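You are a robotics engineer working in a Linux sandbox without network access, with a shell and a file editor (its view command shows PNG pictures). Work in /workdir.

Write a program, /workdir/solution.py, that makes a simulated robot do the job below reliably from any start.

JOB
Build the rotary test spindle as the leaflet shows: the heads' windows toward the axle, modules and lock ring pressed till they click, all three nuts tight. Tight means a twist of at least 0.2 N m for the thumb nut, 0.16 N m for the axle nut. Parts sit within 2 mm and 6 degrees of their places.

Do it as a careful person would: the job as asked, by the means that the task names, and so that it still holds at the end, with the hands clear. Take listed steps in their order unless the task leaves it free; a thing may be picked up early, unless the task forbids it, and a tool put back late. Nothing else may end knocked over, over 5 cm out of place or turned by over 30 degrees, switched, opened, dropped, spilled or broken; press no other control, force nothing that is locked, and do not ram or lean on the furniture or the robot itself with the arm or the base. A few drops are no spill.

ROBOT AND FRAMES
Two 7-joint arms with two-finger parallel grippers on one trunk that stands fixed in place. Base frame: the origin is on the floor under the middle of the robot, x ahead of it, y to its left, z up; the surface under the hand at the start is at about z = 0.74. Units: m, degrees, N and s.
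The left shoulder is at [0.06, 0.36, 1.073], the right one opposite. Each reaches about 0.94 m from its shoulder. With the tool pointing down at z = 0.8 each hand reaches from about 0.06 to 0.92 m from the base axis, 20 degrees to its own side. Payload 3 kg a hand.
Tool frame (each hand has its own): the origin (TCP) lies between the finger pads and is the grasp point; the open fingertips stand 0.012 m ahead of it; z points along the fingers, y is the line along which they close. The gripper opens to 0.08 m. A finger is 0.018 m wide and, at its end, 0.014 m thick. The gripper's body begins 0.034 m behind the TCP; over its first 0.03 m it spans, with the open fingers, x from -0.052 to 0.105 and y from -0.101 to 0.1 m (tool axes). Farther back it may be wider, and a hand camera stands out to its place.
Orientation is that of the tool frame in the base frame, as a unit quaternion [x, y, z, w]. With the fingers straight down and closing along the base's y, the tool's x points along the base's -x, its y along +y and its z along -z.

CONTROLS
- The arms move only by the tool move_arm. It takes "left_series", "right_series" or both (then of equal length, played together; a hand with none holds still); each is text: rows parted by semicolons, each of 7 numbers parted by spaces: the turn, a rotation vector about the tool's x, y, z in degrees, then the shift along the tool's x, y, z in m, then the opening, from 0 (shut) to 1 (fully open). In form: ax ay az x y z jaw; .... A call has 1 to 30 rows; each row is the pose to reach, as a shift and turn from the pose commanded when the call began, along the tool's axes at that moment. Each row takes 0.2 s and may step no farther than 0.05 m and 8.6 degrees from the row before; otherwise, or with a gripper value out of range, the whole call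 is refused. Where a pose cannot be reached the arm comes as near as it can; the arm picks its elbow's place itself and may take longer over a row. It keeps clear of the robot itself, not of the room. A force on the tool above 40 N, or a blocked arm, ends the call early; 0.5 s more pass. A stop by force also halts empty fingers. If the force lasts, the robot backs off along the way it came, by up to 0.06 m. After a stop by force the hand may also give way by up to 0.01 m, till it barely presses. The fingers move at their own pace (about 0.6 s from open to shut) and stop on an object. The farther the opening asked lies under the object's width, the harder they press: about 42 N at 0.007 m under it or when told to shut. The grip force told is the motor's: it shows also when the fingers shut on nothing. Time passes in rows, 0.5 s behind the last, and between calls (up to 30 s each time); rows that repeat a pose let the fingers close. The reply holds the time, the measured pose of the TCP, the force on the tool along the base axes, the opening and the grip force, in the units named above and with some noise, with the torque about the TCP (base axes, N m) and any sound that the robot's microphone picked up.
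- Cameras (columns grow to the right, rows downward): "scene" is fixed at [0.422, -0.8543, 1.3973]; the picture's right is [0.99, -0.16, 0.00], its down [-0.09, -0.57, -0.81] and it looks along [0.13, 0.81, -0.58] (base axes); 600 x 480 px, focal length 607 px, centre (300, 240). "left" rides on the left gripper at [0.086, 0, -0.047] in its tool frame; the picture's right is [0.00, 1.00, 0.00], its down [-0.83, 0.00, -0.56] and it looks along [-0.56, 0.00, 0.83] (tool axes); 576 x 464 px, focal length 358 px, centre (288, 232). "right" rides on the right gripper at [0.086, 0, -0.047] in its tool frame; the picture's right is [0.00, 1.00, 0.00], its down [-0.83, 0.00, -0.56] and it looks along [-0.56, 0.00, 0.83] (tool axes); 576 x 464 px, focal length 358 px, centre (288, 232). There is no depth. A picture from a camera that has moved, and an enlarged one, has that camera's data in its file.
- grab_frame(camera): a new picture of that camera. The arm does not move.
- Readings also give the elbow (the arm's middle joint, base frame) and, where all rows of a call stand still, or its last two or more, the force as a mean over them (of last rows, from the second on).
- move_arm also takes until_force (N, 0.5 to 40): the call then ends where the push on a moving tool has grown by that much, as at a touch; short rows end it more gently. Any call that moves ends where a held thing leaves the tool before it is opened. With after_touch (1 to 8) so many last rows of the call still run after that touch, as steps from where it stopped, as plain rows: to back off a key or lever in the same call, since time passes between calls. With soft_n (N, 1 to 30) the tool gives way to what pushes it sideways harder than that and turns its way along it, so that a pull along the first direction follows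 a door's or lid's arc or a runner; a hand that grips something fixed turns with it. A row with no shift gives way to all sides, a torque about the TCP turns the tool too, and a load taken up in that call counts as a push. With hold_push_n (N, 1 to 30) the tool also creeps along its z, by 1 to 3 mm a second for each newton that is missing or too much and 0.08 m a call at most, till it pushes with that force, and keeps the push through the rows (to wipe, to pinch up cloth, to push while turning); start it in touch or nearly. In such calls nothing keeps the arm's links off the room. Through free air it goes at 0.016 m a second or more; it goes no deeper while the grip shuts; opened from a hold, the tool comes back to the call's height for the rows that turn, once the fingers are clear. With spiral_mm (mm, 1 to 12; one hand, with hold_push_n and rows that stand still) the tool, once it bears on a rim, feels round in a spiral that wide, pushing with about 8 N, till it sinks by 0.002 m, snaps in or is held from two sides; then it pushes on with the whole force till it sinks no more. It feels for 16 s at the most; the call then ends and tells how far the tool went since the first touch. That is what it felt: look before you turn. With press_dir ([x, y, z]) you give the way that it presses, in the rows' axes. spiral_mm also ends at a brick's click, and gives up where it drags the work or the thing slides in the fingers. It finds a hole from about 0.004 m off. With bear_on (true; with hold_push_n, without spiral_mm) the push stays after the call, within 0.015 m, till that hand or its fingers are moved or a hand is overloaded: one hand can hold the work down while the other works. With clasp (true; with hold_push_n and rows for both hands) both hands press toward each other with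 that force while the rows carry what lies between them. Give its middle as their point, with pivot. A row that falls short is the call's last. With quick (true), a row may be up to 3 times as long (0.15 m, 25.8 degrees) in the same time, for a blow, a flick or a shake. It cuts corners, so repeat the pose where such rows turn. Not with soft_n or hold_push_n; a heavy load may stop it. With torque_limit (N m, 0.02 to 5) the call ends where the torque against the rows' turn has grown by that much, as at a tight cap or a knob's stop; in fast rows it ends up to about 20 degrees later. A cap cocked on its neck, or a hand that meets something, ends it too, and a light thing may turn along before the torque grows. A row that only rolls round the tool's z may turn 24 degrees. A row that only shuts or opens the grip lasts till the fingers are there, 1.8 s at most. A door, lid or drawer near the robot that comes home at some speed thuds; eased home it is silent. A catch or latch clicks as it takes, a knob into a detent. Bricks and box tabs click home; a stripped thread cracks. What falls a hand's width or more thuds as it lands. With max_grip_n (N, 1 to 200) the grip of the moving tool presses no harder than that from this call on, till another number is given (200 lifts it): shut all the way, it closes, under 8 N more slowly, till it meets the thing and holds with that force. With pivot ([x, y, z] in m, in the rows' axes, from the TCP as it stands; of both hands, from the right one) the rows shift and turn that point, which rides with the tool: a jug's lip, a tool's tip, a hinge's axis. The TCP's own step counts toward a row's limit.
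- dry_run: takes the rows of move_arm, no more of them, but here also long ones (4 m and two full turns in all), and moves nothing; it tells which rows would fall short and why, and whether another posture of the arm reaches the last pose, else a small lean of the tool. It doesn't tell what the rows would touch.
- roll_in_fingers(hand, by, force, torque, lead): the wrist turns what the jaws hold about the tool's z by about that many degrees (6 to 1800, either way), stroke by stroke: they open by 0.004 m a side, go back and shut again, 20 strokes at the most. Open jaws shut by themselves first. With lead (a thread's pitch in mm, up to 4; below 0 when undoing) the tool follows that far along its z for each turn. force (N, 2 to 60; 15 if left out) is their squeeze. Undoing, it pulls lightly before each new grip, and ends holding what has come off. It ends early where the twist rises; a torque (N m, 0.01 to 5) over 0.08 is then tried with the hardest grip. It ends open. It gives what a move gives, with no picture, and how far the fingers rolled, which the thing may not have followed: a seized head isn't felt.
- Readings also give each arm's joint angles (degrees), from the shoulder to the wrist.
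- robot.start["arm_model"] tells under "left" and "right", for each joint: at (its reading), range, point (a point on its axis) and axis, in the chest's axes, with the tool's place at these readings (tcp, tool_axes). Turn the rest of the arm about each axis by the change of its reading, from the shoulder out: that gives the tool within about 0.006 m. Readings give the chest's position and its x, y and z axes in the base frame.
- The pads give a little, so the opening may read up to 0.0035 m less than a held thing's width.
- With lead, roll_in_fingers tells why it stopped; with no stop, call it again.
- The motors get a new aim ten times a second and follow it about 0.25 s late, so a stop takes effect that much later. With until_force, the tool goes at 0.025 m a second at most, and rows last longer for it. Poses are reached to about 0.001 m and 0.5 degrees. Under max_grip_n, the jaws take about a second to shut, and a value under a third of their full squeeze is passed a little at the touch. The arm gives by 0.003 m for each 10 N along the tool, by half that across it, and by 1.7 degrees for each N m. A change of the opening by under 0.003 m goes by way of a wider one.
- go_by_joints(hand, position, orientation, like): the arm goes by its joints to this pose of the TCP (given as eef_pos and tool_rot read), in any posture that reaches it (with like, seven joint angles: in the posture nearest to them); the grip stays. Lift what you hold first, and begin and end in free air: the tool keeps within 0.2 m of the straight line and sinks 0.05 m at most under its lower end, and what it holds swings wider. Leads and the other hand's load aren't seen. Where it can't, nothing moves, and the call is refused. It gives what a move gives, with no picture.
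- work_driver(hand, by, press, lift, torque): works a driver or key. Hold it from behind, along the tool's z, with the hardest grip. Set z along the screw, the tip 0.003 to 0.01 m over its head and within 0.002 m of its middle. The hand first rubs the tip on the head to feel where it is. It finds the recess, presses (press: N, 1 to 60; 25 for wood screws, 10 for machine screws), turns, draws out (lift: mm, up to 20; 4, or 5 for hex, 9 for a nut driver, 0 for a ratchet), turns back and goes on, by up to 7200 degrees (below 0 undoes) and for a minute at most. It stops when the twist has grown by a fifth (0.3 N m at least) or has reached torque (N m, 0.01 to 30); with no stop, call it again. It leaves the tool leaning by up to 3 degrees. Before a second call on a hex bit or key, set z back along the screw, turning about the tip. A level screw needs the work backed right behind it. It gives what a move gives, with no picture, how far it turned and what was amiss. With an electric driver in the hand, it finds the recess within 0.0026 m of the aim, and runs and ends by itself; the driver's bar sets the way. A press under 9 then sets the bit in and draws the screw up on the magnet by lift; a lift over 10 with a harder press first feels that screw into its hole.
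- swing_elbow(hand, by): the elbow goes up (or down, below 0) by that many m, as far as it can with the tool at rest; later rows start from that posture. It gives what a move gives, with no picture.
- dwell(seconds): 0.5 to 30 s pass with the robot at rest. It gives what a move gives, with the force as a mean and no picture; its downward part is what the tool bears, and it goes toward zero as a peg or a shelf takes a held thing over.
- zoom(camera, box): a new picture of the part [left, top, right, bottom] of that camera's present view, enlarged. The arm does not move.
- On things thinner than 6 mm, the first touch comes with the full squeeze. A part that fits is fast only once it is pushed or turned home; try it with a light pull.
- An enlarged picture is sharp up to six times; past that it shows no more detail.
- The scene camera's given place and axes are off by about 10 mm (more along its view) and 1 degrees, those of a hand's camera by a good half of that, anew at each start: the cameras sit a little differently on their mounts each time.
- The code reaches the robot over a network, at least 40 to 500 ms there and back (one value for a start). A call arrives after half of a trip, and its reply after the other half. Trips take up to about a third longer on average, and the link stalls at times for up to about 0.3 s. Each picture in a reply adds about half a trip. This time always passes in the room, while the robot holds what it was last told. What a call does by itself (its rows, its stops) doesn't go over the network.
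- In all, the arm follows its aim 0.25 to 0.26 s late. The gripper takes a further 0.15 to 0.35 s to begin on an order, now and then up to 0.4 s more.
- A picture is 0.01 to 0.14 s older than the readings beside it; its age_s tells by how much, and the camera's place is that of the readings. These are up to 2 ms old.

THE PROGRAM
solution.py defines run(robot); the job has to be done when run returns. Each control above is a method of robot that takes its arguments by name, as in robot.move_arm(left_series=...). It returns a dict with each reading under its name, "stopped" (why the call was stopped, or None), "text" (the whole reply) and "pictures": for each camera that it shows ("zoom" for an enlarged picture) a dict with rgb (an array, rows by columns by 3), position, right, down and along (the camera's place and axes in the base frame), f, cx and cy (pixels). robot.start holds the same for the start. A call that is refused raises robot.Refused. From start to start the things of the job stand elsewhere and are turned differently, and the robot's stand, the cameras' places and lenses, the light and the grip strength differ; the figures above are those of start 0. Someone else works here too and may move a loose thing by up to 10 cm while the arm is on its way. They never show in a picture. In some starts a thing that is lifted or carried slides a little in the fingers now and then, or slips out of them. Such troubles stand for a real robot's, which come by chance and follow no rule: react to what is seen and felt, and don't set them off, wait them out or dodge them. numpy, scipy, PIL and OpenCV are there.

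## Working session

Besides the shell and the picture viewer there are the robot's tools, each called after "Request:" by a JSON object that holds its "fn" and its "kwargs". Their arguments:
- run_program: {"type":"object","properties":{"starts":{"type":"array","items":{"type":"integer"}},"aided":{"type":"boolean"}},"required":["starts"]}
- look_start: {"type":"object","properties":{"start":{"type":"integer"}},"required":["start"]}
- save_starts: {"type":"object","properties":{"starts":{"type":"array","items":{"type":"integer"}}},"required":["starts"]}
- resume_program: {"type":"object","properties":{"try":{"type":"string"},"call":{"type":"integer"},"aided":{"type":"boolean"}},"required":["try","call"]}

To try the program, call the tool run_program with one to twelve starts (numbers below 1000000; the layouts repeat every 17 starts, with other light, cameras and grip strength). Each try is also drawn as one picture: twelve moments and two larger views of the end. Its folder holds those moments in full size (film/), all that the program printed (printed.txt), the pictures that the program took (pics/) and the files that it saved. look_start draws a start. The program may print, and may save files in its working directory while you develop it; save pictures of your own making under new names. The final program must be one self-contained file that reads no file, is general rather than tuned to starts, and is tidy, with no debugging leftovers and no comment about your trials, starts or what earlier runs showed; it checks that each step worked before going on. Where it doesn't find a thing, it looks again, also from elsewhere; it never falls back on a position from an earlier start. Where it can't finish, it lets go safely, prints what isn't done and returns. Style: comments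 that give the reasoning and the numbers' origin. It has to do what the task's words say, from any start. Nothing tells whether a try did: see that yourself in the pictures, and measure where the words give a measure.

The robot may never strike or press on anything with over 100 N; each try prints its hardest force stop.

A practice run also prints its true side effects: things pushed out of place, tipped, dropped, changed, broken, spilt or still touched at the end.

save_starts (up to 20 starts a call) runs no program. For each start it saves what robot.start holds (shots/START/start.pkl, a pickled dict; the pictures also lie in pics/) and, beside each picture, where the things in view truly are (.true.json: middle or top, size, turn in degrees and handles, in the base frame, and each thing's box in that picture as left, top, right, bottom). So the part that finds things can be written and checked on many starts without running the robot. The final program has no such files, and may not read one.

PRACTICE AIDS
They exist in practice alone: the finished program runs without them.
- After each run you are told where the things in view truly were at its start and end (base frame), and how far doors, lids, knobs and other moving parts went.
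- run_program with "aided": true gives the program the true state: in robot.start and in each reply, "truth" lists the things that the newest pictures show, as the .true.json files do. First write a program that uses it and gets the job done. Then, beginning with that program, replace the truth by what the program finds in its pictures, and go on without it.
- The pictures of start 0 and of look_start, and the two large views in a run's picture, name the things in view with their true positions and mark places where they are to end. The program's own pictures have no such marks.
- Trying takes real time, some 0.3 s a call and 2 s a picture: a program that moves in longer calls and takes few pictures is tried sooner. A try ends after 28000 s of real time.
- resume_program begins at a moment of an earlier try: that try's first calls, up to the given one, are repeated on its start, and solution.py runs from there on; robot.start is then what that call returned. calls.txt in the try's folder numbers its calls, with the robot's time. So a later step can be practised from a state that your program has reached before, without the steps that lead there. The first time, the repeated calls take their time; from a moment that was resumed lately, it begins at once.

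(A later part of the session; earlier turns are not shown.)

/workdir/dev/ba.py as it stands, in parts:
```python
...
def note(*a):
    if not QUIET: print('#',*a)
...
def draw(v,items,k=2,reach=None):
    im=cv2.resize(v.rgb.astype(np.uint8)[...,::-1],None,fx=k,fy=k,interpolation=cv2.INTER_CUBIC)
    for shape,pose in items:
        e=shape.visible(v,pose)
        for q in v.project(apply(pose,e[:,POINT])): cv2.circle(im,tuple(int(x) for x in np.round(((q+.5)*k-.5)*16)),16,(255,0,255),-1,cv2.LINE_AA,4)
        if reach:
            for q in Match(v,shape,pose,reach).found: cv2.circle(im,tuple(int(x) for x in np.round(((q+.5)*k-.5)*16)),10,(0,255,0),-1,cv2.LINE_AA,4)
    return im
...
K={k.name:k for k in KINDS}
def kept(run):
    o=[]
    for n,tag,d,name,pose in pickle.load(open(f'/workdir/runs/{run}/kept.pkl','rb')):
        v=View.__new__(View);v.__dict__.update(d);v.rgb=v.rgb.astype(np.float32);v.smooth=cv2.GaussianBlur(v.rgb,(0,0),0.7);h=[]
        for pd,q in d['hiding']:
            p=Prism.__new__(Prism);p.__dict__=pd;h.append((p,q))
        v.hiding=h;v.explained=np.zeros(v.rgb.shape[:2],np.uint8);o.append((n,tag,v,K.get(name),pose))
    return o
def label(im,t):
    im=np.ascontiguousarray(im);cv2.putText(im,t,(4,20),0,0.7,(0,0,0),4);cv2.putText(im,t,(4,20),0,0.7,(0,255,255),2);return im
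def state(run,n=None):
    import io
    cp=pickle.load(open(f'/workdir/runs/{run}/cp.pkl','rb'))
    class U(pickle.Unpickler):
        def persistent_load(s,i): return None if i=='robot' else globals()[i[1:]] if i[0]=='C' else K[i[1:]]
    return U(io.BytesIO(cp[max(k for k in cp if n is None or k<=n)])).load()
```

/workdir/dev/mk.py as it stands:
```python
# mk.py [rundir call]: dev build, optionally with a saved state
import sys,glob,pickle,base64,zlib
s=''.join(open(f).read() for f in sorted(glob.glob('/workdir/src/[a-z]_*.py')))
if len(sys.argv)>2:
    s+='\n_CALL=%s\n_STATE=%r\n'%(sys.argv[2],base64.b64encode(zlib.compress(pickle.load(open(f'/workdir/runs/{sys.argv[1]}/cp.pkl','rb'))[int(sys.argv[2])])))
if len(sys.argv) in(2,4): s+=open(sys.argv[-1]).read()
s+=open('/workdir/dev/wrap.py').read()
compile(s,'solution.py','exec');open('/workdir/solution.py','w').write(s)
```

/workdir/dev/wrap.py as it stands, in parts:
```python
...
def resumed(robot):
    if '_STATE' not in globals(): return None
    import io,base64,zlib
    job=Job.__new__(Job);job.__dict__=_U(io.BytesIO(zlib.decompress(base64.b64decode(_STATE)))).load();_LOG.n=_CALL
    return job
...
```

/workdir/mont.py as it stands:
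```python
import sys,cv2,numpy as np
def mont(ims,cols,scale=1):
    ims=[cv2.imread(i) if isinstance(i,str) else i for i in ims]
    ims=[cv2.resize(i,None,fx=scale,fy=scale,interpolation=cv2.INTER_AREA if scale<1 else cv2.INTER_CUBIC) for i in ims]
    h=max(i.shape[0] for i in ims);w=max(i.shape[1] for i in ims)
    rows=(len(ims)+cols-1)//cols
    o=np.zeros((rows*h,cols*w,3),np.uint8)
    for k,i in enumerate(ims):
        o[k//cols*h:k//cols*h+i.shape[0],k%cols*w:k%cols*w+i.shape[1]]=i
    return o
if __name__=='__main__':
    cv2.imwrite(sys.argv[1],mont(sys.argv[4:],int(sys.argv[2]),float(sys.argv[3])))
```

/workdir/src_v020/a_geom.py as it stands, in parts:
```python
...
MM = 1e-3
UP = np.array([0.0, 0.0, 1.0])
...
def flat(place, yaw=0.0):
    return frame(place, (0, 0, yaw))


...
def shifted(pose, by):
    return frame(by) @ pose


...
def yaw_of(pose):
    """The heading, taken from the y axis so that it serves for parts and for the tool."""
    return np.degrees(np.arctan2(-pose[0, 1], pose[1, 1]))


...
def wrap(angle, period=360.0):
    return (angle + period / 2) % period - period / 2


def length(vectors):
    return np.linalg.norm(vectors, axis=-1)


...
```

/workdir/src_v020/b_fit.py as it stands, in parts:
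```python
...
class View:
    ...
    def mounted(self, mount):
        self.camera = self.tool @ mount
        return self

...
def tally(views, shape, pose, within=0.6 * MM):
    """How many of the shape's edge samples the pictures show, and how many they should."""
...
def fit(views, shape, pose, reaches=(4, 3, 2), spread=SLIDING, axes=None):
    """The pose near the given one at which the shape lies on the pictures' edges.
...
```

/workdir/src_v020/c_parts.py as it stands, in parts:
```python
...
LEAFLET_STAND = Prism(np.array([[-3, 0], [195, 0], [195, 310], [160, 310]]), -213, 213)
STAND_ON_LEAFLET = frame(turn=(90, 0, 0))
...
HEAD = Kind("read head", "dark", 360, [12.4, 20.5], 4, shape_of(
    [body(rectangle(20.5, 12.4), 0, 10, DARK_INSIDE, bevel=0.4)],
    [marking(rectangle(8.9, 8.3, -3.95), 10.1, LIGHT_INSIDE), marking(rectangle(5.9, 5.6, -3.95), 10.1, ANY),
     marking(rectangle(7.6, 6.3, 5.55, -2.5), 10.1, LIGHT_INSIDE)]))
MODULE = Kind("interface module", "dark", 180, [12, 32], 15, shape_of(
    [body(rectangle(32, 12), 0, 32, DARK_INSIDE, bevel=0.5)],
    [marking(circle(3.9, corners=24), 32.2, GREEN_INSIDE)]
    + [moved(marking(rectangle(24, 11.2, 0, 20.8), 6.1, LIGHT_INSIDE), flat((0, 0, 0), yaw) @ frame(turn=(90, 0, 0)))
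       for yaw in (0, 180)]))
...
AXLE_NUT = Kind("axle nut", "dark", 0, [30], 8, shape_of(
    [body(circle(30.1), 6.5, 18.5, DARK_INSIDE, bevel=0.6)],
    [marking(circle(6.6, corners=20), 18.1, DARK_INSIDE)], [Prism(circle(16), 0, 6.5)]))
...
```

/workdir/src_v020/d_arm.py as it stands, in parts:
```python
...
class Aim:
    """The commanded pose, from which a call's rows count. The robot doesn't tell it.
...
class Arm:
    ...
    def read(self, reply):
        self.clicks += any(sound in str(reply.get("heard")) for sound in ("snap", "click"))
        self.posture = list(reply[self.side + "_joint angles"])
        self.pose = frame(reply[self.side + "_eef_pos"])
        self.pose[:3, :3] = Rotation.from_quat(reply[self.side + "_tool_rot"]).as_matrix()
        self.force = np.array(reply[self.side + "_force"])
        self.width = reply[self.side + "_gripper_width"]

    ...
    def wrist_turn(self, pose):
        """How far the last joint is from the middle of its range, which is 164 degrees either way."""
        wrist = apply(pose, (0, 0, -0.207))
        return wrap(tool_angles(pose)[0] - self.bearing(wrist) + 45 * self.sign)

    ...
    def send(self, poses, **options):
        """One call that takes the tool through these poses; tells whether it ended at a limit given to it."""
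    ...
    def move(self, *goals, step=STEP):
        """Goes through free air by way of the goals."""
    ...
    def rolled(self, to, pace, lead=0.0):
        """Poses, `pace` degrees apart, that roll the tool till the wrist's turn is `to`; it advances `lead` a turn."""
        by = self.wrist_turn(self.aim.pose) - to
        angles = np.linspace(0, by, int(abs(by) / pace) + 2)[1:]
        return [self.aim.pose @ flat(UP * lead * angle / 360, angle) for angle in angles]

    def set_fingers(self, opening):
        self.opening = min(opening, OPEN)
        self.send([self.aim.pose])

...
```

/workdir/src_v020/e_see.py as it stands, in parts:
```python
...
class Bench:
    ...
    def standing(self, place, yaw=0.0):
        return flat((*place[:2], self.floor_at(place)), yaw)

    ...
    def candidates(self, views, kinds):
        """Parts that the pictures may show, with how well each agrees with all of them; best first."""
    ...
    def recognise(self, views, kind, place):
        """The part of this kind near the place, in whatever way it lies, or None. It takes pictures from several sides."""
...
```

View /workdir/v/b.jpg

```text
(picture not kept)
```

View /workdir/v/a.jpg

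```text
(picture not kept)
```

```bash
cd /workdir && cat > dev/t23.py <<'E'
exec(open('/workdir/dev/ba.py').read())
QUIET=True
def surveys(run):
    ks=kept(run);cp=sorted(pickle.load(open(f'/workdir/runs/{run}/cp.pkl','rb')))
    for a,b in zip([0]+cp,cp):
        vs=[v for n,tag,v,k,p in ks if tag=='survey' and a<n<=b]
        if len(vs)>=10:
            d=state(run,b);vs=vs[-10:]
            if a==0:
                for i,v in enumerate(vs): v.mounted(d['place'].arms[i//5].mount)
            yield b,d['place'].bench,vs
if __name__=='__main__':
  for run in sys.argv[1:]:
    for n,b,vs in surveys(run):
        if run+str(n) not in ('020_start16185','020_start2286','020_start1669','020_start241'): continue
        for v in vs: v.hiding.append((LEAFLET_STAND, b.leaflet @ STAND_ON_LEAFLET))
        t=time.time();c=b.candidates(vs,{HEAD,MODULE,AXLE_NUT})
        print(run,n,time.time()-t)
        for s,p in c[:14]:
            print('  ',p.kind.name[-6:],(p.pose[:2,3]*1e3).round(),round(yaw_of(p.pose)),'%.2f'%s,' '.join('%d/%d'%tally([v],p.kind.shape,p.pose) for v in vs if tally([v],p.kind.shape,p.pose)[1]))
E
python3 dev/t23.py 020_start16 020_start2
```

```text
020_start16 69 18.799761295318604
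   le nut [ 781. -359.] -23 1.00 92/92 92/92
   le nut [ 781. -359.] 4 0.99 91/92 92/92
   module [588. 222.] 119 0.95 19/19 128/148 143/148 148/148 45/45
   module [588. 222.] 119 0.95 19/19 128/148 143/148 148/148 45/45
   module [565. 299.] 13 0.94 140/148 35/35 132/148 137/148 148/148
   module [565. 299.] 13 0.94 140/148 35/35 132/148 136/148 148/148
   d head [696. 321.] 25 0.80 177/236 216/236 200/236 159/236 12/12
   d head [696. 321.] 25 0.80 176/236 216/236 200/236 159/236 12/12
   d head [ 715. -153.] -37 0.76 172/236 190/236 173/236 181/236
   d head [ 715. -153.] -37 0.76 171/236 190/236 172/236 180/236
   le nut [665. 184.] -2 0.53 59/92 43/92 49/92 45/92
   le nut [811. 374.] -3 0.53 41/92 54/92 32/56
   le nut [811. 374.] -18 0.52 42/92 53/92 31/57
   le nut [663. 184.] -12 0.52 40/92 34/92 55/92 61/92
020_start16 185 19.950921058654785
   le nut [ 781. -359.] -1 1.00 19/19 63/63 92/92 92/92 15/15 50/50
   le nut [ 781. -359.] -14 1.00 20/20 63/63 92/92 92/92 15/15 50/50
   module [588. 222.] 119 0.95 141/148 144/148 127/148 141/148 145/148 148/148
   module [588. 222.] 119 0.95 141/148 144/148 127/148 141/148 145/148 148/148
   module [565. 299.] 14 0.92 140/148 132/148 140/148 129/148 104/108
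   module [565. 299.] 14 0.92 140/148 132/148 140/148 128/148 104/108
   d head [1026. -810.] 88 0.88 22/22
   d head [696. 321.] 25 0.77 171/236 191/236 210/236 161/236 165/236 71/79
   d head [696. 321.] 25 0.77 173/236 188/236 208/236 161/236 167/236 71/79
   d head [ 715. -153.] -37 0.76 123/153 41/71 156/236 90/96 205/236 179/236 170/236
   d head [ 715. -153.] -37 0.76 124/153 43/71 156/236 89/96 205/236 178/236 169/236
   d head [ 584. -729.] -79 0.58 136/236
   module [ 455. -474.] 88 0.55 82/148
   le nut [ 456. -475.] 21 0.54 50/92
020_start2 41 16.977047443389893
   module [628. 312.] 137 0.98 141/148 143/148 148/148 86/86 128/131
   module [628. 312.] 137 0.98 141/148 143/148 148/148 86/86 128/131
   le nut [790. -25.] -2 0.98 87/92 44/44 92/92 87/92 32/32 91/92
   le nut [790. -25.] 3 0.97 87/92 44/44 92/92 86/92 32/32 91/92
   module [728. 110.] 49 0.91 98/98 131/148 143/148 136/148 117/148 136/148
   module [728. 110.] 49 0.91 97/98 131/148 143/148 136/148 117/148 136/148
   d head [510. 394.] 116 0.80 191/236 60/73 8/8 186/236
   d head [510. 394.] 116 0.80 190/236 60/73 8/8 187/236
   d head [895. 379.] 69 0.71 165/236 112/154 164/236 11/11
   d head [895. 379.] 69 0.70 166/236 113/156 158/236 10/10
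   d head [783.  60.] 170 0.50 6/8 101/236 141/236 126/236 91/236 122/236 118/236
   d head [ 801. -145.] -136 0.49 103/236 147/236 100/236 101/236 30/94 138/236
   d head [679. 368.] -95 0.48 134/236 98/236 107/236 11/15
   d head [780.  62.] -111 0.48 3/5 88/236 123/236 108/236 129/236 122/230 111/236
020_start2 286 16.706735372543335
   module [628. 312.] 137 0.99 142/148 146/148 148/148 148/148 148/148
   module [628. 312.] 137 0.99 142/148 146/148 148/148 148/148 148/148
   le nut [791. -25.] -1 0.98 90/92 86/86 91/92 92/92 85/92
   le nut [791. -25.] -1 0.98 90/92 86/86 91/92 92/92 85/92
   d head [540. 322.] 109 0.74 204/236 142/236 158/236 199/236
   d head [540. 322.] 109 0.74 204/236 141/236 158/236 199/236
   d head [895. 379.] 70 0.71 171/236 160/236 18/18
   d head [896. 379.] 71 0.71 169/236 160/236 17/17
   d head [ 971. -702.] 159 0.59 139/236
   d head [ 802. -146.] -132 0.56 132/236 118/236 145/236 135/236
   d head [ 808. -141.] 30 0.52 126/236 95/236 125/236 149/236
   d head [680. 363.] 170 0.50 104/234 108/236 127/236 120/236 124/230
   d head [781.  62.] -132 0.49 102/236 122/236 91/236 19/21 141/236
   d head [ 787. -142.] 98 0.48 116/236 106/236 142/236 92/236
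```

```bash
cd /workdir && cat > dev/t24.py <<'E'
exec(open('/workdir/dev/ba.py').read())
import re
def cases(pat):
  for run in sorted(r.split('/')[-1] for r in glob.glob(f'/workdir/runs/{pat}*')):
    ks=None;n=0
    for l in open(f'/workdir/runs/{run}/log.txt'):
        if l[0].isdigit(): n=int(l.split()[0])
        m=re.match(r'   # recognised (\w+ \w+) \[(.*?)\]',l)
        if m:
            ks=ks or kept(run)
            cp=sorted(pickle.load(open(f'/workdir/runs/{run}/cp.pkl','rb')))
            b=state(run,min([c for c in cp if c>=n]+[cp[-1]]))['place'].bench;place=np.array([float(x) for x in m[2].split()])*MM
            b.loose=[p for p in b.loose if length(p.middle-place)>0.003]
            yield run,n,b,K[m[1]],place,[v for k,tag,v,_,_ in ks if tag=='close' and n-6<k<=n][-3:]
if __name__=='__main__':
  ims=[]
  for run,n,b,kind,place,vs in cases(sys.argv[1]):
    if len(sys.argv)>2 and kind.name.split()[-1] not in sys.argv[2:]: continue
    t=time.time();print(run,n,len(vs),end=' ');p=b.recognise(vs,kind,place)
    up=fit(vs,kind.shape,b.standing(place,yaw_of(p.pose) if p else 0),(8,5,3,2))
    print('    ',p and tally(vs,kind.shape,p.pose),'upright',tally(vs,kind.shape,up),'%.0fs'%(time.time()-t))
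    if p: ims.append(label(draw(vs[0],[(kind.shape,p.pose)],1),f'{run[4:]} {n}'))
  cv2.imwrite('/workdir/v/a.jpg',mont(ims,4,0.6))
E
python3 dev/t24.py 020 ring disc bearing hub nut
```

```text
020_start10 527 3 # recognised axle nut [780.77   53.631 749.45 ] 1.9090959104164224e-06 160.63920385839947 0.9130434782608695
     (np.int64(252), 276) upright (np.int64(251), 276) 3s
020_start16 185 3 # recognised thumb nut [666.217 186.544 750.9  ] 0.0 -176.96266997556808 0.9166666666666666
     (np.int64(242), 264) upright (np.int64(236), 264) 3s
020_start16 679 3 # recognised lock ring [ 443.411 -199.624  745.745] 178.7881247809391 150.97205675463397 0.8626943005181347
     (np.int64(333), 386) upright (np.int64(347), 387) 3s
020_start16 725 3 # recognised lock ring [ 443.273 -234.33   745.65 ] 0.0 -59.40993066521675 0.9244791666666666
     (np.int64(355), 384) upright (np.int64(357), 384) 3s
020_start16 771 3 # recognised lock ring [ 447.138 -262.571  745.621] 178.9423086076366 145.1997693341439 0.896640826873385
     (np.int64(347), 387) upright (np.int64(354), 386) 3s
020_start8 125 3 # recognised thumb nut [712.752 411.041 746.9  ] 0.0 -73.56230103742078 0.7916666666666666
     (np.int64(209), 264) upright (np.int64(209), 264) 3s
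020_start8 516 3 # recognised ball bearing [ 705.892 -187.044  744.1  ] 1.2074182697257333e-06 84.4884942217902 1.0
     (np.int64(450), 450) upright (np.int64(449), 450) 3s
020_start9 155 3 # recognised thumb nut [449.506 262.4   746.8  ] 0.0 45.01237541552486 0.9090909090909091
     (np.int64(240), 264) upright (np.int64(238), 264) 3s
020_start9 481 3 # recognised ball bearing [ 464.474 -344.162  744.   ] 0.0 12.683648936833976 0.8666666666666667
     (np.int64(390), 450) upright (np.int64(390), 450) 2s
020_start9 578 3 # recognised spindle hub [438.802 -73.794 757.   ] 0.0 120.1665640162355 0.9372990353697749
     (np.int64(583), 622) upright (np.int64(580), 620) 4s
020_start9 637 3 # recognised code disc [ 621.869 -309.151  751.509] 179.21267354420036 -54.7542964475299 0.7906976744186046
     (np.int64(136), 172) upright (np.int64(214), 300) 3s
020_start9 672 3 # recognised code disc [ 621.599 -309.137  752.022] 179.0788767905757 -70.86237730803921 0.8081395348837209
     (np.int64(139), 172) upright (np.int64(219), 300) 2s
020_start9 721 3 # recognised code disc [ 621.617 -309.085  749.7  ] 0.0 -53.60225028723609 0.8092105263157895
     (np.int64(246), 304) upright (np.int64(237), 300) 3s
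```

```bash
cd /workdir && for s in 2 10 8 9 15 16; do echo "== $s"; grep "torque_limit=0.\(3\|22\|24\|176\)" runs/020_start$s/log.txt | sed -e 's/ q=.*STOP.*/ STOP/; s/ q=\[.*\]//; s/move_arm.*torque_limit//; s/-> t=[0-9.]* p=[^ ]* //; s/z=[^ ]* //' | cut -c1-150; done
```

```text
== 2
143 =0.3 yaw=-141.5 F=[-3.0,1.7,0.9] T=[-0.02,-0.06,-0.02] w=23.8 g=22.6  
148 =0.3 yaw=-141.6 F=[-2.8,2.7,5.2] T=[0.07,0.04,0.03] w=23.7 g=22.9  
153 =0.22 yaw=-60.4 F=[0.8,-0.4,-0.3] T=[0.01,-0.07,0.05] w=23.6 g=23.0 STOP
220 =0.3 yaw=-137.5 F=[1.2,1.2,0.2] T=[0.01,0.01,0.04] w=24.0 g=23.1  
225 =0.3 yaw=-137.4 F=[0.1,0.4,3.1] T=[0.02,0.0,-0.01] w=23.5 g=23.4  
230 =0.22 yaw=-137.4 F=[0.3,0.4,0.4] T=[-0.03,0.0,-0.01] w=23.9 g=22.6  
235 =0.3 yaw=-137.5 F=[0.5,0.7,-0.4] T=[-0.08,-0.08,0.02] w=23.7 g=22.7  
240 =0.22 yaw=-58.2 F=[1.2,-0.7,0.2] T=[0.0,0.04,0.13] w=23.7 g=22.9 STOP
622 =0.24 yaw=20.4 F=[-1.3,1.4,-0.2] T=[-0.02,-0.01,-0.23] w=28.7 g=22.9 STOP
== 10
139 =0.3 yaw=157.7 F=[0.1,-0.7,-0.2] T=[-0.06,-0.02,0.12] w=23.8 g=25.3  
144 =0.3 yaw=157.6 F=[0.7,-0.6,0.5] T=[0.01,0.0,0.11] w=24.1 g=24.6  
149 =0.22 yaw=-126.3 F=[-0.8,0.6,0.8] T=[0.02,0.04,-0.09] w=23.6 g=25.4 STOP
229 =0.3 yaw=-140.0 F=[0.3,-1.4,2.2] T=[-0.07,-0.07,-0.06] w=23.7 g=25.3  
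234 =0.3 yaw=-91.2 F=[-0.6,-0.4,-0.4] T=[-0.02,-0.07,0.14] w=23.9 g=24.9 STOP
585 =0.24 yaw=-109.2 F=[1.1,-0.1,0.4] T=[0.01,0.0,-0.15] w=28.7 g=25.0 STOP
== 8
187 =0.3 yaw=-54.2 F=[-1.3,-0.7,-0.1] T=[-0.06,0.06,-0.04] w=23.2 g=32.5 STOP
256 =0.3 yaw=79.1 F=[0.2,0.7,0.3] T=[0.03,-0.11,-0.08] w=23.5 g=31.8 STOP
655 =0.24 yaw=39.9 F=[-0.5,1.4,-0.2] T=[0.02,0.01,-0.17] w=28.2 g=32.0 STOP
== 9
217 =0.3 yaw=-36.3 F=[0.4,-0.3,0.9] T=[-0.03,0.0,-0.17] w=23.2 g=34.1 STOP
285 =0.3 yaw=-84.5 F=[-0.5,-1.0,-0.3] T=[-0.01,0.18,-0.06] w=23.7 g=33.6 STOP
819 =0.24 yaw=22.3 F=[-0.6,1.3,0.6] T=[0.02,-0.02,-0.2] w=28.3 g=34.3 STOP
== 15
187 =0.3 yaw=-63.0 F=[2.5,0.1,0.0] T=[-0.11,0.23,-0.11] w=23.6 g=40.3 STOP
254 =0.3 yaw=-79.2 F=[-1.5,1.5,1.8] T=[-0.08,-0.08,-0.2] w=23.5 g=39.6 STOP
576 =0.24 yaw=38.5 F=[0.3,0.2,1.6] T=[-0.04,-0.01,-0.19] w=28.3 g=40.1 STOP
== 16
247 =0.3 yaw=-52.0 F=[1.9,0.7,-0.4] T=[0.02,0.01,-0.09] w=23.4 g=31.9 STOP
316 =0.3 yaw=-62.4 F=[-2.0,-0.5,-0.3] T=[0.02,0.04,-0.15] w=23.9 g=32.1 STOP
846 =0.24 yaw=17.9 F=[0.2,0.4,0.1] T=[0.03,0.04,-0.21] w=28.4 g=32.3 STOP
```

```bash
cd /workdir && ls dev; for r in runs/0{17,18,19,20}_*; do echo -n "$(basename $r) "; grep -o " g=[0-9.]*" $r/log.txt | cut -d= -f2 | awk '$1>10' | sort -n | awk '{a[NR]=$1} END{printf "%s; ", a[int(NR/2)]}'; done; echo; awk '/checkpoint 81/,/checkpoint 158/' runs/020_start2/log.txt | grep "=====\|rolled\|started\|torque_limit=0.12" | sed -e 's/ q=.*STOP/ STOP/; s/ q=\[.*\]//; s/move_arm.*torque_limit//' | cut -c1-330 | tail -22
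```

```text
ba.py
bench0.pkl
bench1.pkl
bench11.pkl
bench12.pkl
bench13.pkl
bench14.pkl
bench2.pkl
bench3.pkl
bench4.pkl
bench5.pkl
bench6.pkl
bench7.pkl
cal12.pkl
cal12b.pkl
cal12c.pkl
cal8.pkl
collect.py
data8.py
e1.py
e2.py
e3.py
e4.py
e5.py
g_job_v1.py
kv.py
lg.sh
lib0.py
mk.py
p6.py
probe1.py
probe2.py
probe3.py
probe4.py
probe5.py
sol_020.py
st.py
sub.py
sum.py
t1.py
t10.py
t11.py
t12.py
t13.py
t14.py
t15.py
t16.py
t17.py
t18.py
t19.py
t2.py
t20.py
t21.py
t22.py
t23.py
t24.py
t3.py
t4.py
t5.py
t6.py
t7.py
t8.py
t9.py
wrap.py
017_start0 42.0; 017_start1 28.0; 017_start2 23.0; 017_start3 29.0; 017_start4 35.0; 017_start7 22.9; 018_start3 28.9; 019_start5 30.9; 020_start10 25.0; 020_start15 40.0; 020_start16 32.0; 020_start2 23.0; 020_start8 32.0; 020_start9 34.0; 
   # ===== over checkpoint 93
   # started True [-0.87  0.33  5.15] [-1.3  1.4 -0.3]
103 =0.12 -> t=181.6 p=[659.2,59.9,787.4] yaw=153.2 z=[0.1,0.2] F=[0.0,1.1,-0.5] T=[0.04,0.03,0.03] w=24.2 g=23.8  
   # rolled 270.14 False 0.12 [-0.67  0.03  0.15] [ 0.   1.1 -0.5] 24.20
108 =0.12 -> t=190.8 p=[659.2,60.1,787.8] yaw=153.4 z=[-0.1,-0.1] F=[-0.3,0.4,1.9] T=[0.04,0.0,-0.03] w=24.1 g=23.5  
   # rolled 270.04 False 0.12 [-0.67  0.23  0.55] [-0.3  0.4  1.9] 24.10
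113 =0.12 -> t=199.9 p=[658.8,60.3,787.2] yaw=153.1 z=[-0.2,0.1] F=[-4.2,0.4,-0.2] T=[-0.01,0.04,-0.03] w=24.2 g=23.3  
   # rolled 270.35 False 0.12 [-1.07  0.43 -0.05] [-4.2  0.4 -0.2] 24.20
118 =0.12 -> t=209.2 p=[658.6,60.1,786.9] yaw=153.5 z=[0.0,0.1] F=[-0.3,1.0,-0.3] T=[0.0,0.0,0.03] w=23.9 g=22.6  
   # rolled 269.83 False 0.12 [-1.27  0.23 -0.35] [-0.3  1.  -0.3] 23.90
123 =0.12 -> t=218.6 p=[658.1,60.5,787.2] yaw=153.1 z=[0.2,0.2] F=[-3.8,-0.3,0.1] T=[0.04,0.0,-0.02] w=24.1 g=22.8  
   # rolled 270.25 False 0.12 [-1.77  0.63 -0.05] [-3.8 -0.3  0.1] 24.10
128 =0.12 -> t=228.1 p=[658.3,60.5,786.7] yaw=153.2 z=[-0.2,0.2] F=[-2.9,-1.4,0.3] T=[0.0,0.02,-0.01] w=23.8 g=22.9  
   # rolled 270.20 False 0.12 [-1.57  0.63 -0.55] [-2.9 -1.4  0.3] 23.80
133 =0.12 -> t=237.5 p=[657.8,60.5,787.0] yaw=152.9 z=[0.0,0.1] F=[-2.6,2.7,0.2] T=[0.06,0.03,0.02] w=23.7 g=22.8  
   # rolled 270.41 False 0.12 [-2.07  0.63 -0.25] [-2.6  2.7  0.2] 23.70
138 =0.12 -> t=244.7 p=[658.2,60.9,788.0] yaw=38.6 z=[-0.2,-0.1] F=[1.0,0.8,0.3] T=[-0.07,0.01,0.02] w=23.8 g=23.3 STOP stopped in row 3 (left hand): the torque grew by the amount asked; the commanded pose is now the measured one
   # rolled 24.83 True 0.12 [-1.67  1.03  0.75] [1.  0.8 0.3] 23.80
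   # rolled 89.96 False 0.30 [-2.97  0.13 -0.15] [-3.   1.7  0.9] 23.80
   # rolled 90.03 False 0.30 [-2.97  0.23  0.65] [-2.8  2.7  5.2] 23.70
   # rolled 8.89 True 0.22 [-2.47 -0.17  0.05] [ 0.8 -0.4 -0.3] 23.60
   # ===== thumb nut checkpoint 158
```

```bash
cd /workdir && cat > dev/p7.py <<'E'

def run(robot):
    job=resumed(robot);h=job.handling;arm=h.arm
    arm.read(robot.start);arm.aim=Aim(arm.pose);arm.opening=0
    last={}
    rd=arm.read
    def read(r): last.update(r);rd(r)
    arm.read=read
    y0=yaw_of(arm.pose)
    def nut():
        t=robot.grab_frame(camera='left')['truth']
        return t
    t=nut();note(str([x for x in t if 'thumb' in str(x)])[:900])
    for i in range(26):
        arm.send([arm.aim.pose@flat((0,0,0),1.5)])
        print('%.1f:%.2f'%(wrap(y0-yaw_of(arm.pose)),last['left_ft_torque'][2]),end=' ')
    t=nut();note(str([x for x in t if 'thumb' in str(x)])[:900])
    for i in range(5):
        arm.send([arm.aim.pose])
        print('%.1f:%.2f'%(wrap(y0-yaw_of(arm.pose)),last['left_ft_torque'][2]),end=' ')
E
python3 dev/mk.py 020_start2 93 dev/p7.py
```

```text
(no output)
```

Request:
{"fn": "resume_program", "kwargs": {"try": "020_start2", "call": 137, "aided": true}}

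```text
start 2: the program ran to its end; ended at 267 s after 33 calls; force stops 0; side effects: spin nut is still touched; picture: runs/021_start2/film.png
truly, at the start (base frame, m): head bracket middle [0.461, 0.267, 0.747], turned 114.0 degrees; read head middle [0.895, 0.379, 0.745], turned 70.0 degrees; ball bearing middle [0.802, -0.141, 0.744], turned 119.0 degrees; head bracket middle [0.723, 0.426, 0.747], turned 27.0 degrees; read head middle [0.51, 0.394, 0.745], turned 115.0 degrees; bubble level middle [0.68, 0.367, 0.75], turned -144.0 degrees; bearing spacer middle [0.78, 0.059, 0.746], turned -115.0 degrees; spindle hub middle [0.551, -0.182, 0.757], turned 155.0 degrees; code disc middle [0.736, -0.376, 0.75], turned -91.0 degrees; thumb nut middle [0.702, 0.278, 0.751], turned -121.0 degrees; interface module middle [0.628, 0.312, 0.76], turned 137.0 degrees; thumb nut middle [0.613, 0.15, 0.751], turned -90.0 degrees; interface module middle [0.728, 0.11, 0.756], turned 48.0 degrees; lock ring middle [0.718, -0.247, 0.749], turned -64.0 degrees; axle nut middle [0.791, -0.025, 0.749], turned -174.0 degrees; spindle base middle [0.66, -0.02, 0.778], turned -90.0 degrees
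truly, at the end (base frame, m): head bracket middle [0.658, 0.041, 0.763], turned 90.0 degrees; read head middle [0.895, 0.379, 0.745], turned 70.0 degrees; head bracket middle [0.659, -0.08, 0.763], turned -89.0 degrees; read head middle [0.51, 0.394, 0.745], turned 115.0 degrees; ball bearing middle [0.462, -0.36, 0.744], turned -50.0 degrees; bubble level middle [0.68, 0.367, 0.75], turned -144.0 degrees; bearing spacer middle [0.78, 0.059, 0.746], turned -115.0 degrees; spindle hub middle [0.551, -0.182, 0.757], turned 155.0 degrees; code disc middle [0.736, -0.376, 0.75], turned -91.0 degrees; thumb nut middle [0.702, 0.278, 0.751], turned -121.0 degrees; interface module middle [0.628, 0.312, 0.76], turned 137.0 degrees; thumb nut middle [0.658, 0.06, 0.775], turned 19.0 degrees; interface module middle [0.728, 0.11, 0.756], turned 48.0 degrees; lock ring middle [0.718, -0.247, 0.749], turned -64.0 degrees; axle nut middle [0.791, -0.025, 0.749], turned -174.0 degrees; spindle base middle [0.659, -0.02, 0.778], turned -89.0 degrees
1.2:0.02 2.4:0.03 4.0:0.05 5.9:0.04 7.1:0.05 8.6:0.02 10.3:0.03 11.5:0.09 13.3:0.10 14.4:0.08 16.2:0.05 17.7:0.07 19.0:0.08 20.5:0.09 21.8:0.07 23.3:0.15 25.0:0.12 26.4:0.11 27.7:0.12 29.4:0.18 30.7:0.24 32.5:0.18 33.7:0.18 35.4:0.13 36.8:0.19 38.3:0.14 38.5:0.12 38.5:0.05 38.5:0.09 38.5:0.04 38.5:0.06
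```

```bash
cd /workdir && grep "#" runs/021_start2/log.txt | cut -c1-700; cat > dev/p7.py <<'E'

def run(robot):
    job=resumed(robot);h=job.handling;arm=h.arm
    arm.read(robot.start);arm.aim=Aim(arm.pose);arm.opening=0
    last={}
    rd=arm.read
    def read(r): last.update(r);rd(r)
    arm.read=read
    def nut(tag):
        t=robot.grab_frame(camera='left')['truth']
        x=min([x for x in t if 'thumb' in str(x)],key=lambda x:length(np.array(x['middle'])-arm.pose[:3,3]))
        print(tag,'wrist %.1f'%yaw_of(arm.pose),'T',last.get('left_ft_torque',[0]*3)[2],'nut',[v for k,v in x.items() if 'turn' in k or 'yaw' in k],end=' | ')
    def roll(by,pace,**k):
        return arm.send(arm.rolled(arm.wrist_turn(arm.aim.pose)-by,pace),**k)
    nut('0')
    nut('fast%s'%roll(100,23,torque_limit=0.12))
    for i in range(3): roll(20,3);nut('p3')
    nut('lim22 %s'%roll(30,6,torque_limit=0.22))
    nut('lim18 %s'%roll(30,6,torque_limit=0.18))
    roll(30,6);nut('p6')
    nut('slow18 %s'%roll(20,1.5,torque_limit=0.18))
    roll(30,1.5);nut('p1.5')
    roll(45,23);nut('p23')
    arm.set_fingers(0.035);nut('open')
    for dz in (0,-2,4):
        arm.send(arm.rolled(60+dz*20,23));arm.move(shifted(arm.aim.pose,UP*dz*MM));arm.set_fingers(0);nut('shut')
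        roll(40,6);nut('dz%d'%dz)
        arm.set_fingers(0.035)
    nut('open')
    arm.read(robot.roll_in_fingers(hand='left',by=90,force=60,torque=0.22,lead=1));print(last['text'].split('\n')[0:2],last['stopped'],[l for l in last['text'].split('\n') if not l.startswith(('left','right','chest','clock'))]);nut('rif')
E
python3 dev/mk.py 020_start2 93 dev/p7.py
```

```text
   # [{'name': 'thumb nut', 'centre': [0.702, 0.278, 0.751], 'size': [0.025, 0.025, 0.014], 'yaw': -121.0, 'tilt': 0, 'foot_top_z': [0.744, 0.758]}, {'name': 'thumb nut', 'centre': [0.658, 0.06, 0.775], 'size': [0.025, 0.025, 0.014], 'yaw': 47.0, 'tilt': 0, 'foot_top_z': [0.768, 0.782]}]
   # [{'name': 'thumb nut', 'centre': [0.702, 0.278, 0.751], 'size': [0.025, 0.025, 0.014], 'yaw': -121.0, 'tilt': 0, 'foot_top_z': [0.744, 0.758]}, {'name': 'thumb nut', 'centre': [0.658, 0.06, 0.775], 'size': [0.025, 0.025, 0.014], 'yaw': 19.0, 'tilt': 0, 'foot_top_z': [0.768, 0.782]}]
   # real time 71 cpu 1
```

```bash
cd /workdir && sed -i "s/x\['middle'\]/x['centre']/" dev/p7.py && python3 dev/mk.py 020_start2 93 dev/p7.py
```

```text
(no output)
```

Request:
{"fn": "resume_program", "kwargs": {"try": "020_start2", "call": 137, "aided": true}}

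```text
start 2: the program ran to its end; ended at 312 s after 47 calls; force stops 0; side effects: none; picture: runs/022_start2/film.png
truly, at the start (base frame, m): head bracket middle [0.461, 0.267, 0.747], turned 114.0 degrees; read head middle [0.895, 0.379, 0.745], turned 70.0 degrees; ball bearing middle [0.802, -0.141, 0.744], turned 119.0 degrees; head bracket middle [0.723, 0.426, 0.747], turned 27.0 degrees; read head middle [0.51, 0.394, 0.745], turned 115.0 degrees; bubble level middle [0.68, 0.367, 0.75], turned -144.0 degrees; bearing spacer middle [0.78, 0.059, 0.746], turned -115.0 degrees; spindle hub middle [0.551, -0.182, 0.757], turned 155.0 degrees; code disc middle [0.736, -0.376, 0.75], turned -91.0 degrees; thumb nut middle [0.702, 0.278, 0.751], turned -121.0 degrees; interface module middle [0.628, 0.312, 0.76], turned 137.0 degrees; thumb nut middle [0.613, 0.15, 0.751], turned -90.0 degrees; interface module middle [0.728, 0.11, 0.756], turned 48.0 degrees; lock ring middle [0.718, -0.247, 0.749], turned -64.0 degrees; axle nut middle [0.791, -0.025, 0.749], turned -174.0 degrees; spindle base middle [0.66, -0.02, 0.778], turned -90.0 degrees
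truly, at the end (base frame, m): head bracket middle [0.658, 0.041, 0.763], turned 90.0 degrees; read head middle [0.895, 0.379, 0.745], turned 70.0 degrees; head bracket middle [0.659, -0.08, 0.763], turned -89.0 degrees; read head middle [0.51, 0.394, 0.745], turned 115.0 degrees; ball bearing middle [0.462, -0.36, 0.744], turned -50.0 degrees; bubble level middle [0.68, 0.367, 0.75], turned -144.0 degrees; bearing spacer middle [0.78, 0.059, 0.746], turned -115.0 degrees; spindle hub middle [0.551, -0.182, 0.757], turned 155.0 degrees; code disc middle [0.736, -0.376, 0.75], turned -91.0 degrees; thumb nut middle [0.702, 0.278, 0.751], turned -121.0 degrees; interface module middle [0.628, 0.312, 0.76], turned 137.0 degrees; thumb nut middle [0.658, 0.061, 0.775], turned 15.0 degrees; interface module middle [0.728, 0.11, 0.756], turned 48.0 degrees; lock ring middle [0.718, -0.247, 0.749], turned -64.0 degrees; spindle base middle [0.659, -0.019, 0.778], turned -89.0 degrees; kitting tray middle [0.675, 0.265, 0.744], turned -90.0 degrees
0 wrist 63.1 T 0 nut [47.0] | fastTrue wrist 36.5 T 0.01 nut [20.0] | p3 wrist 16.4 T 0.09 nut [20.0] | p3 wrist -3.4 T 0.21 nut [19.0] | p3 wrist -23.5 T 0.06 nut [19.0] | lim22 False wrist -53.5 T 0.06 nut [18.0] | lim18 True wrist -58.8 T 0.0 nut [18.0] | p6 wrist -88.5 T 0.11 nut [18.0] | slow18 True wrist -90.2 T -0.01 nut [18.0] | p1.5 wrist -120.0 T 0.15 nut [17.0] | p23 wrist -165.2 T 0.11 nut [17.0] | open wrist -165.2 T 0.0 nut [17.0] | shut wrist -11.8 T -0.07 nut [17.0] | dz0 wrist -52.0 T 0.01 nut [17.0] | shut wrist -52.1 T 0.0 nut [17.0] | dz-2 wrist -91.5 T 0.24 nut [16.0] | shut wrist 68.1 T -0.04 nut [16.0] | dz4 wrist 28.5 T 0.12 nut [16.0] | open wrist 28.4 T -0.03 nut [16.0] | ['clock: 312.1', 'left_eef_pos: [0.658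, 0.0604, 0.7905]'] the twist at the wrist rose to the torque asked for ['fingers rolled: 60.0', 'strokes: 4', 'stopped: the twist at the wrist rose to the torque asked for']
rif wrist -35.3 T -0.01 nut [15.0] |
```

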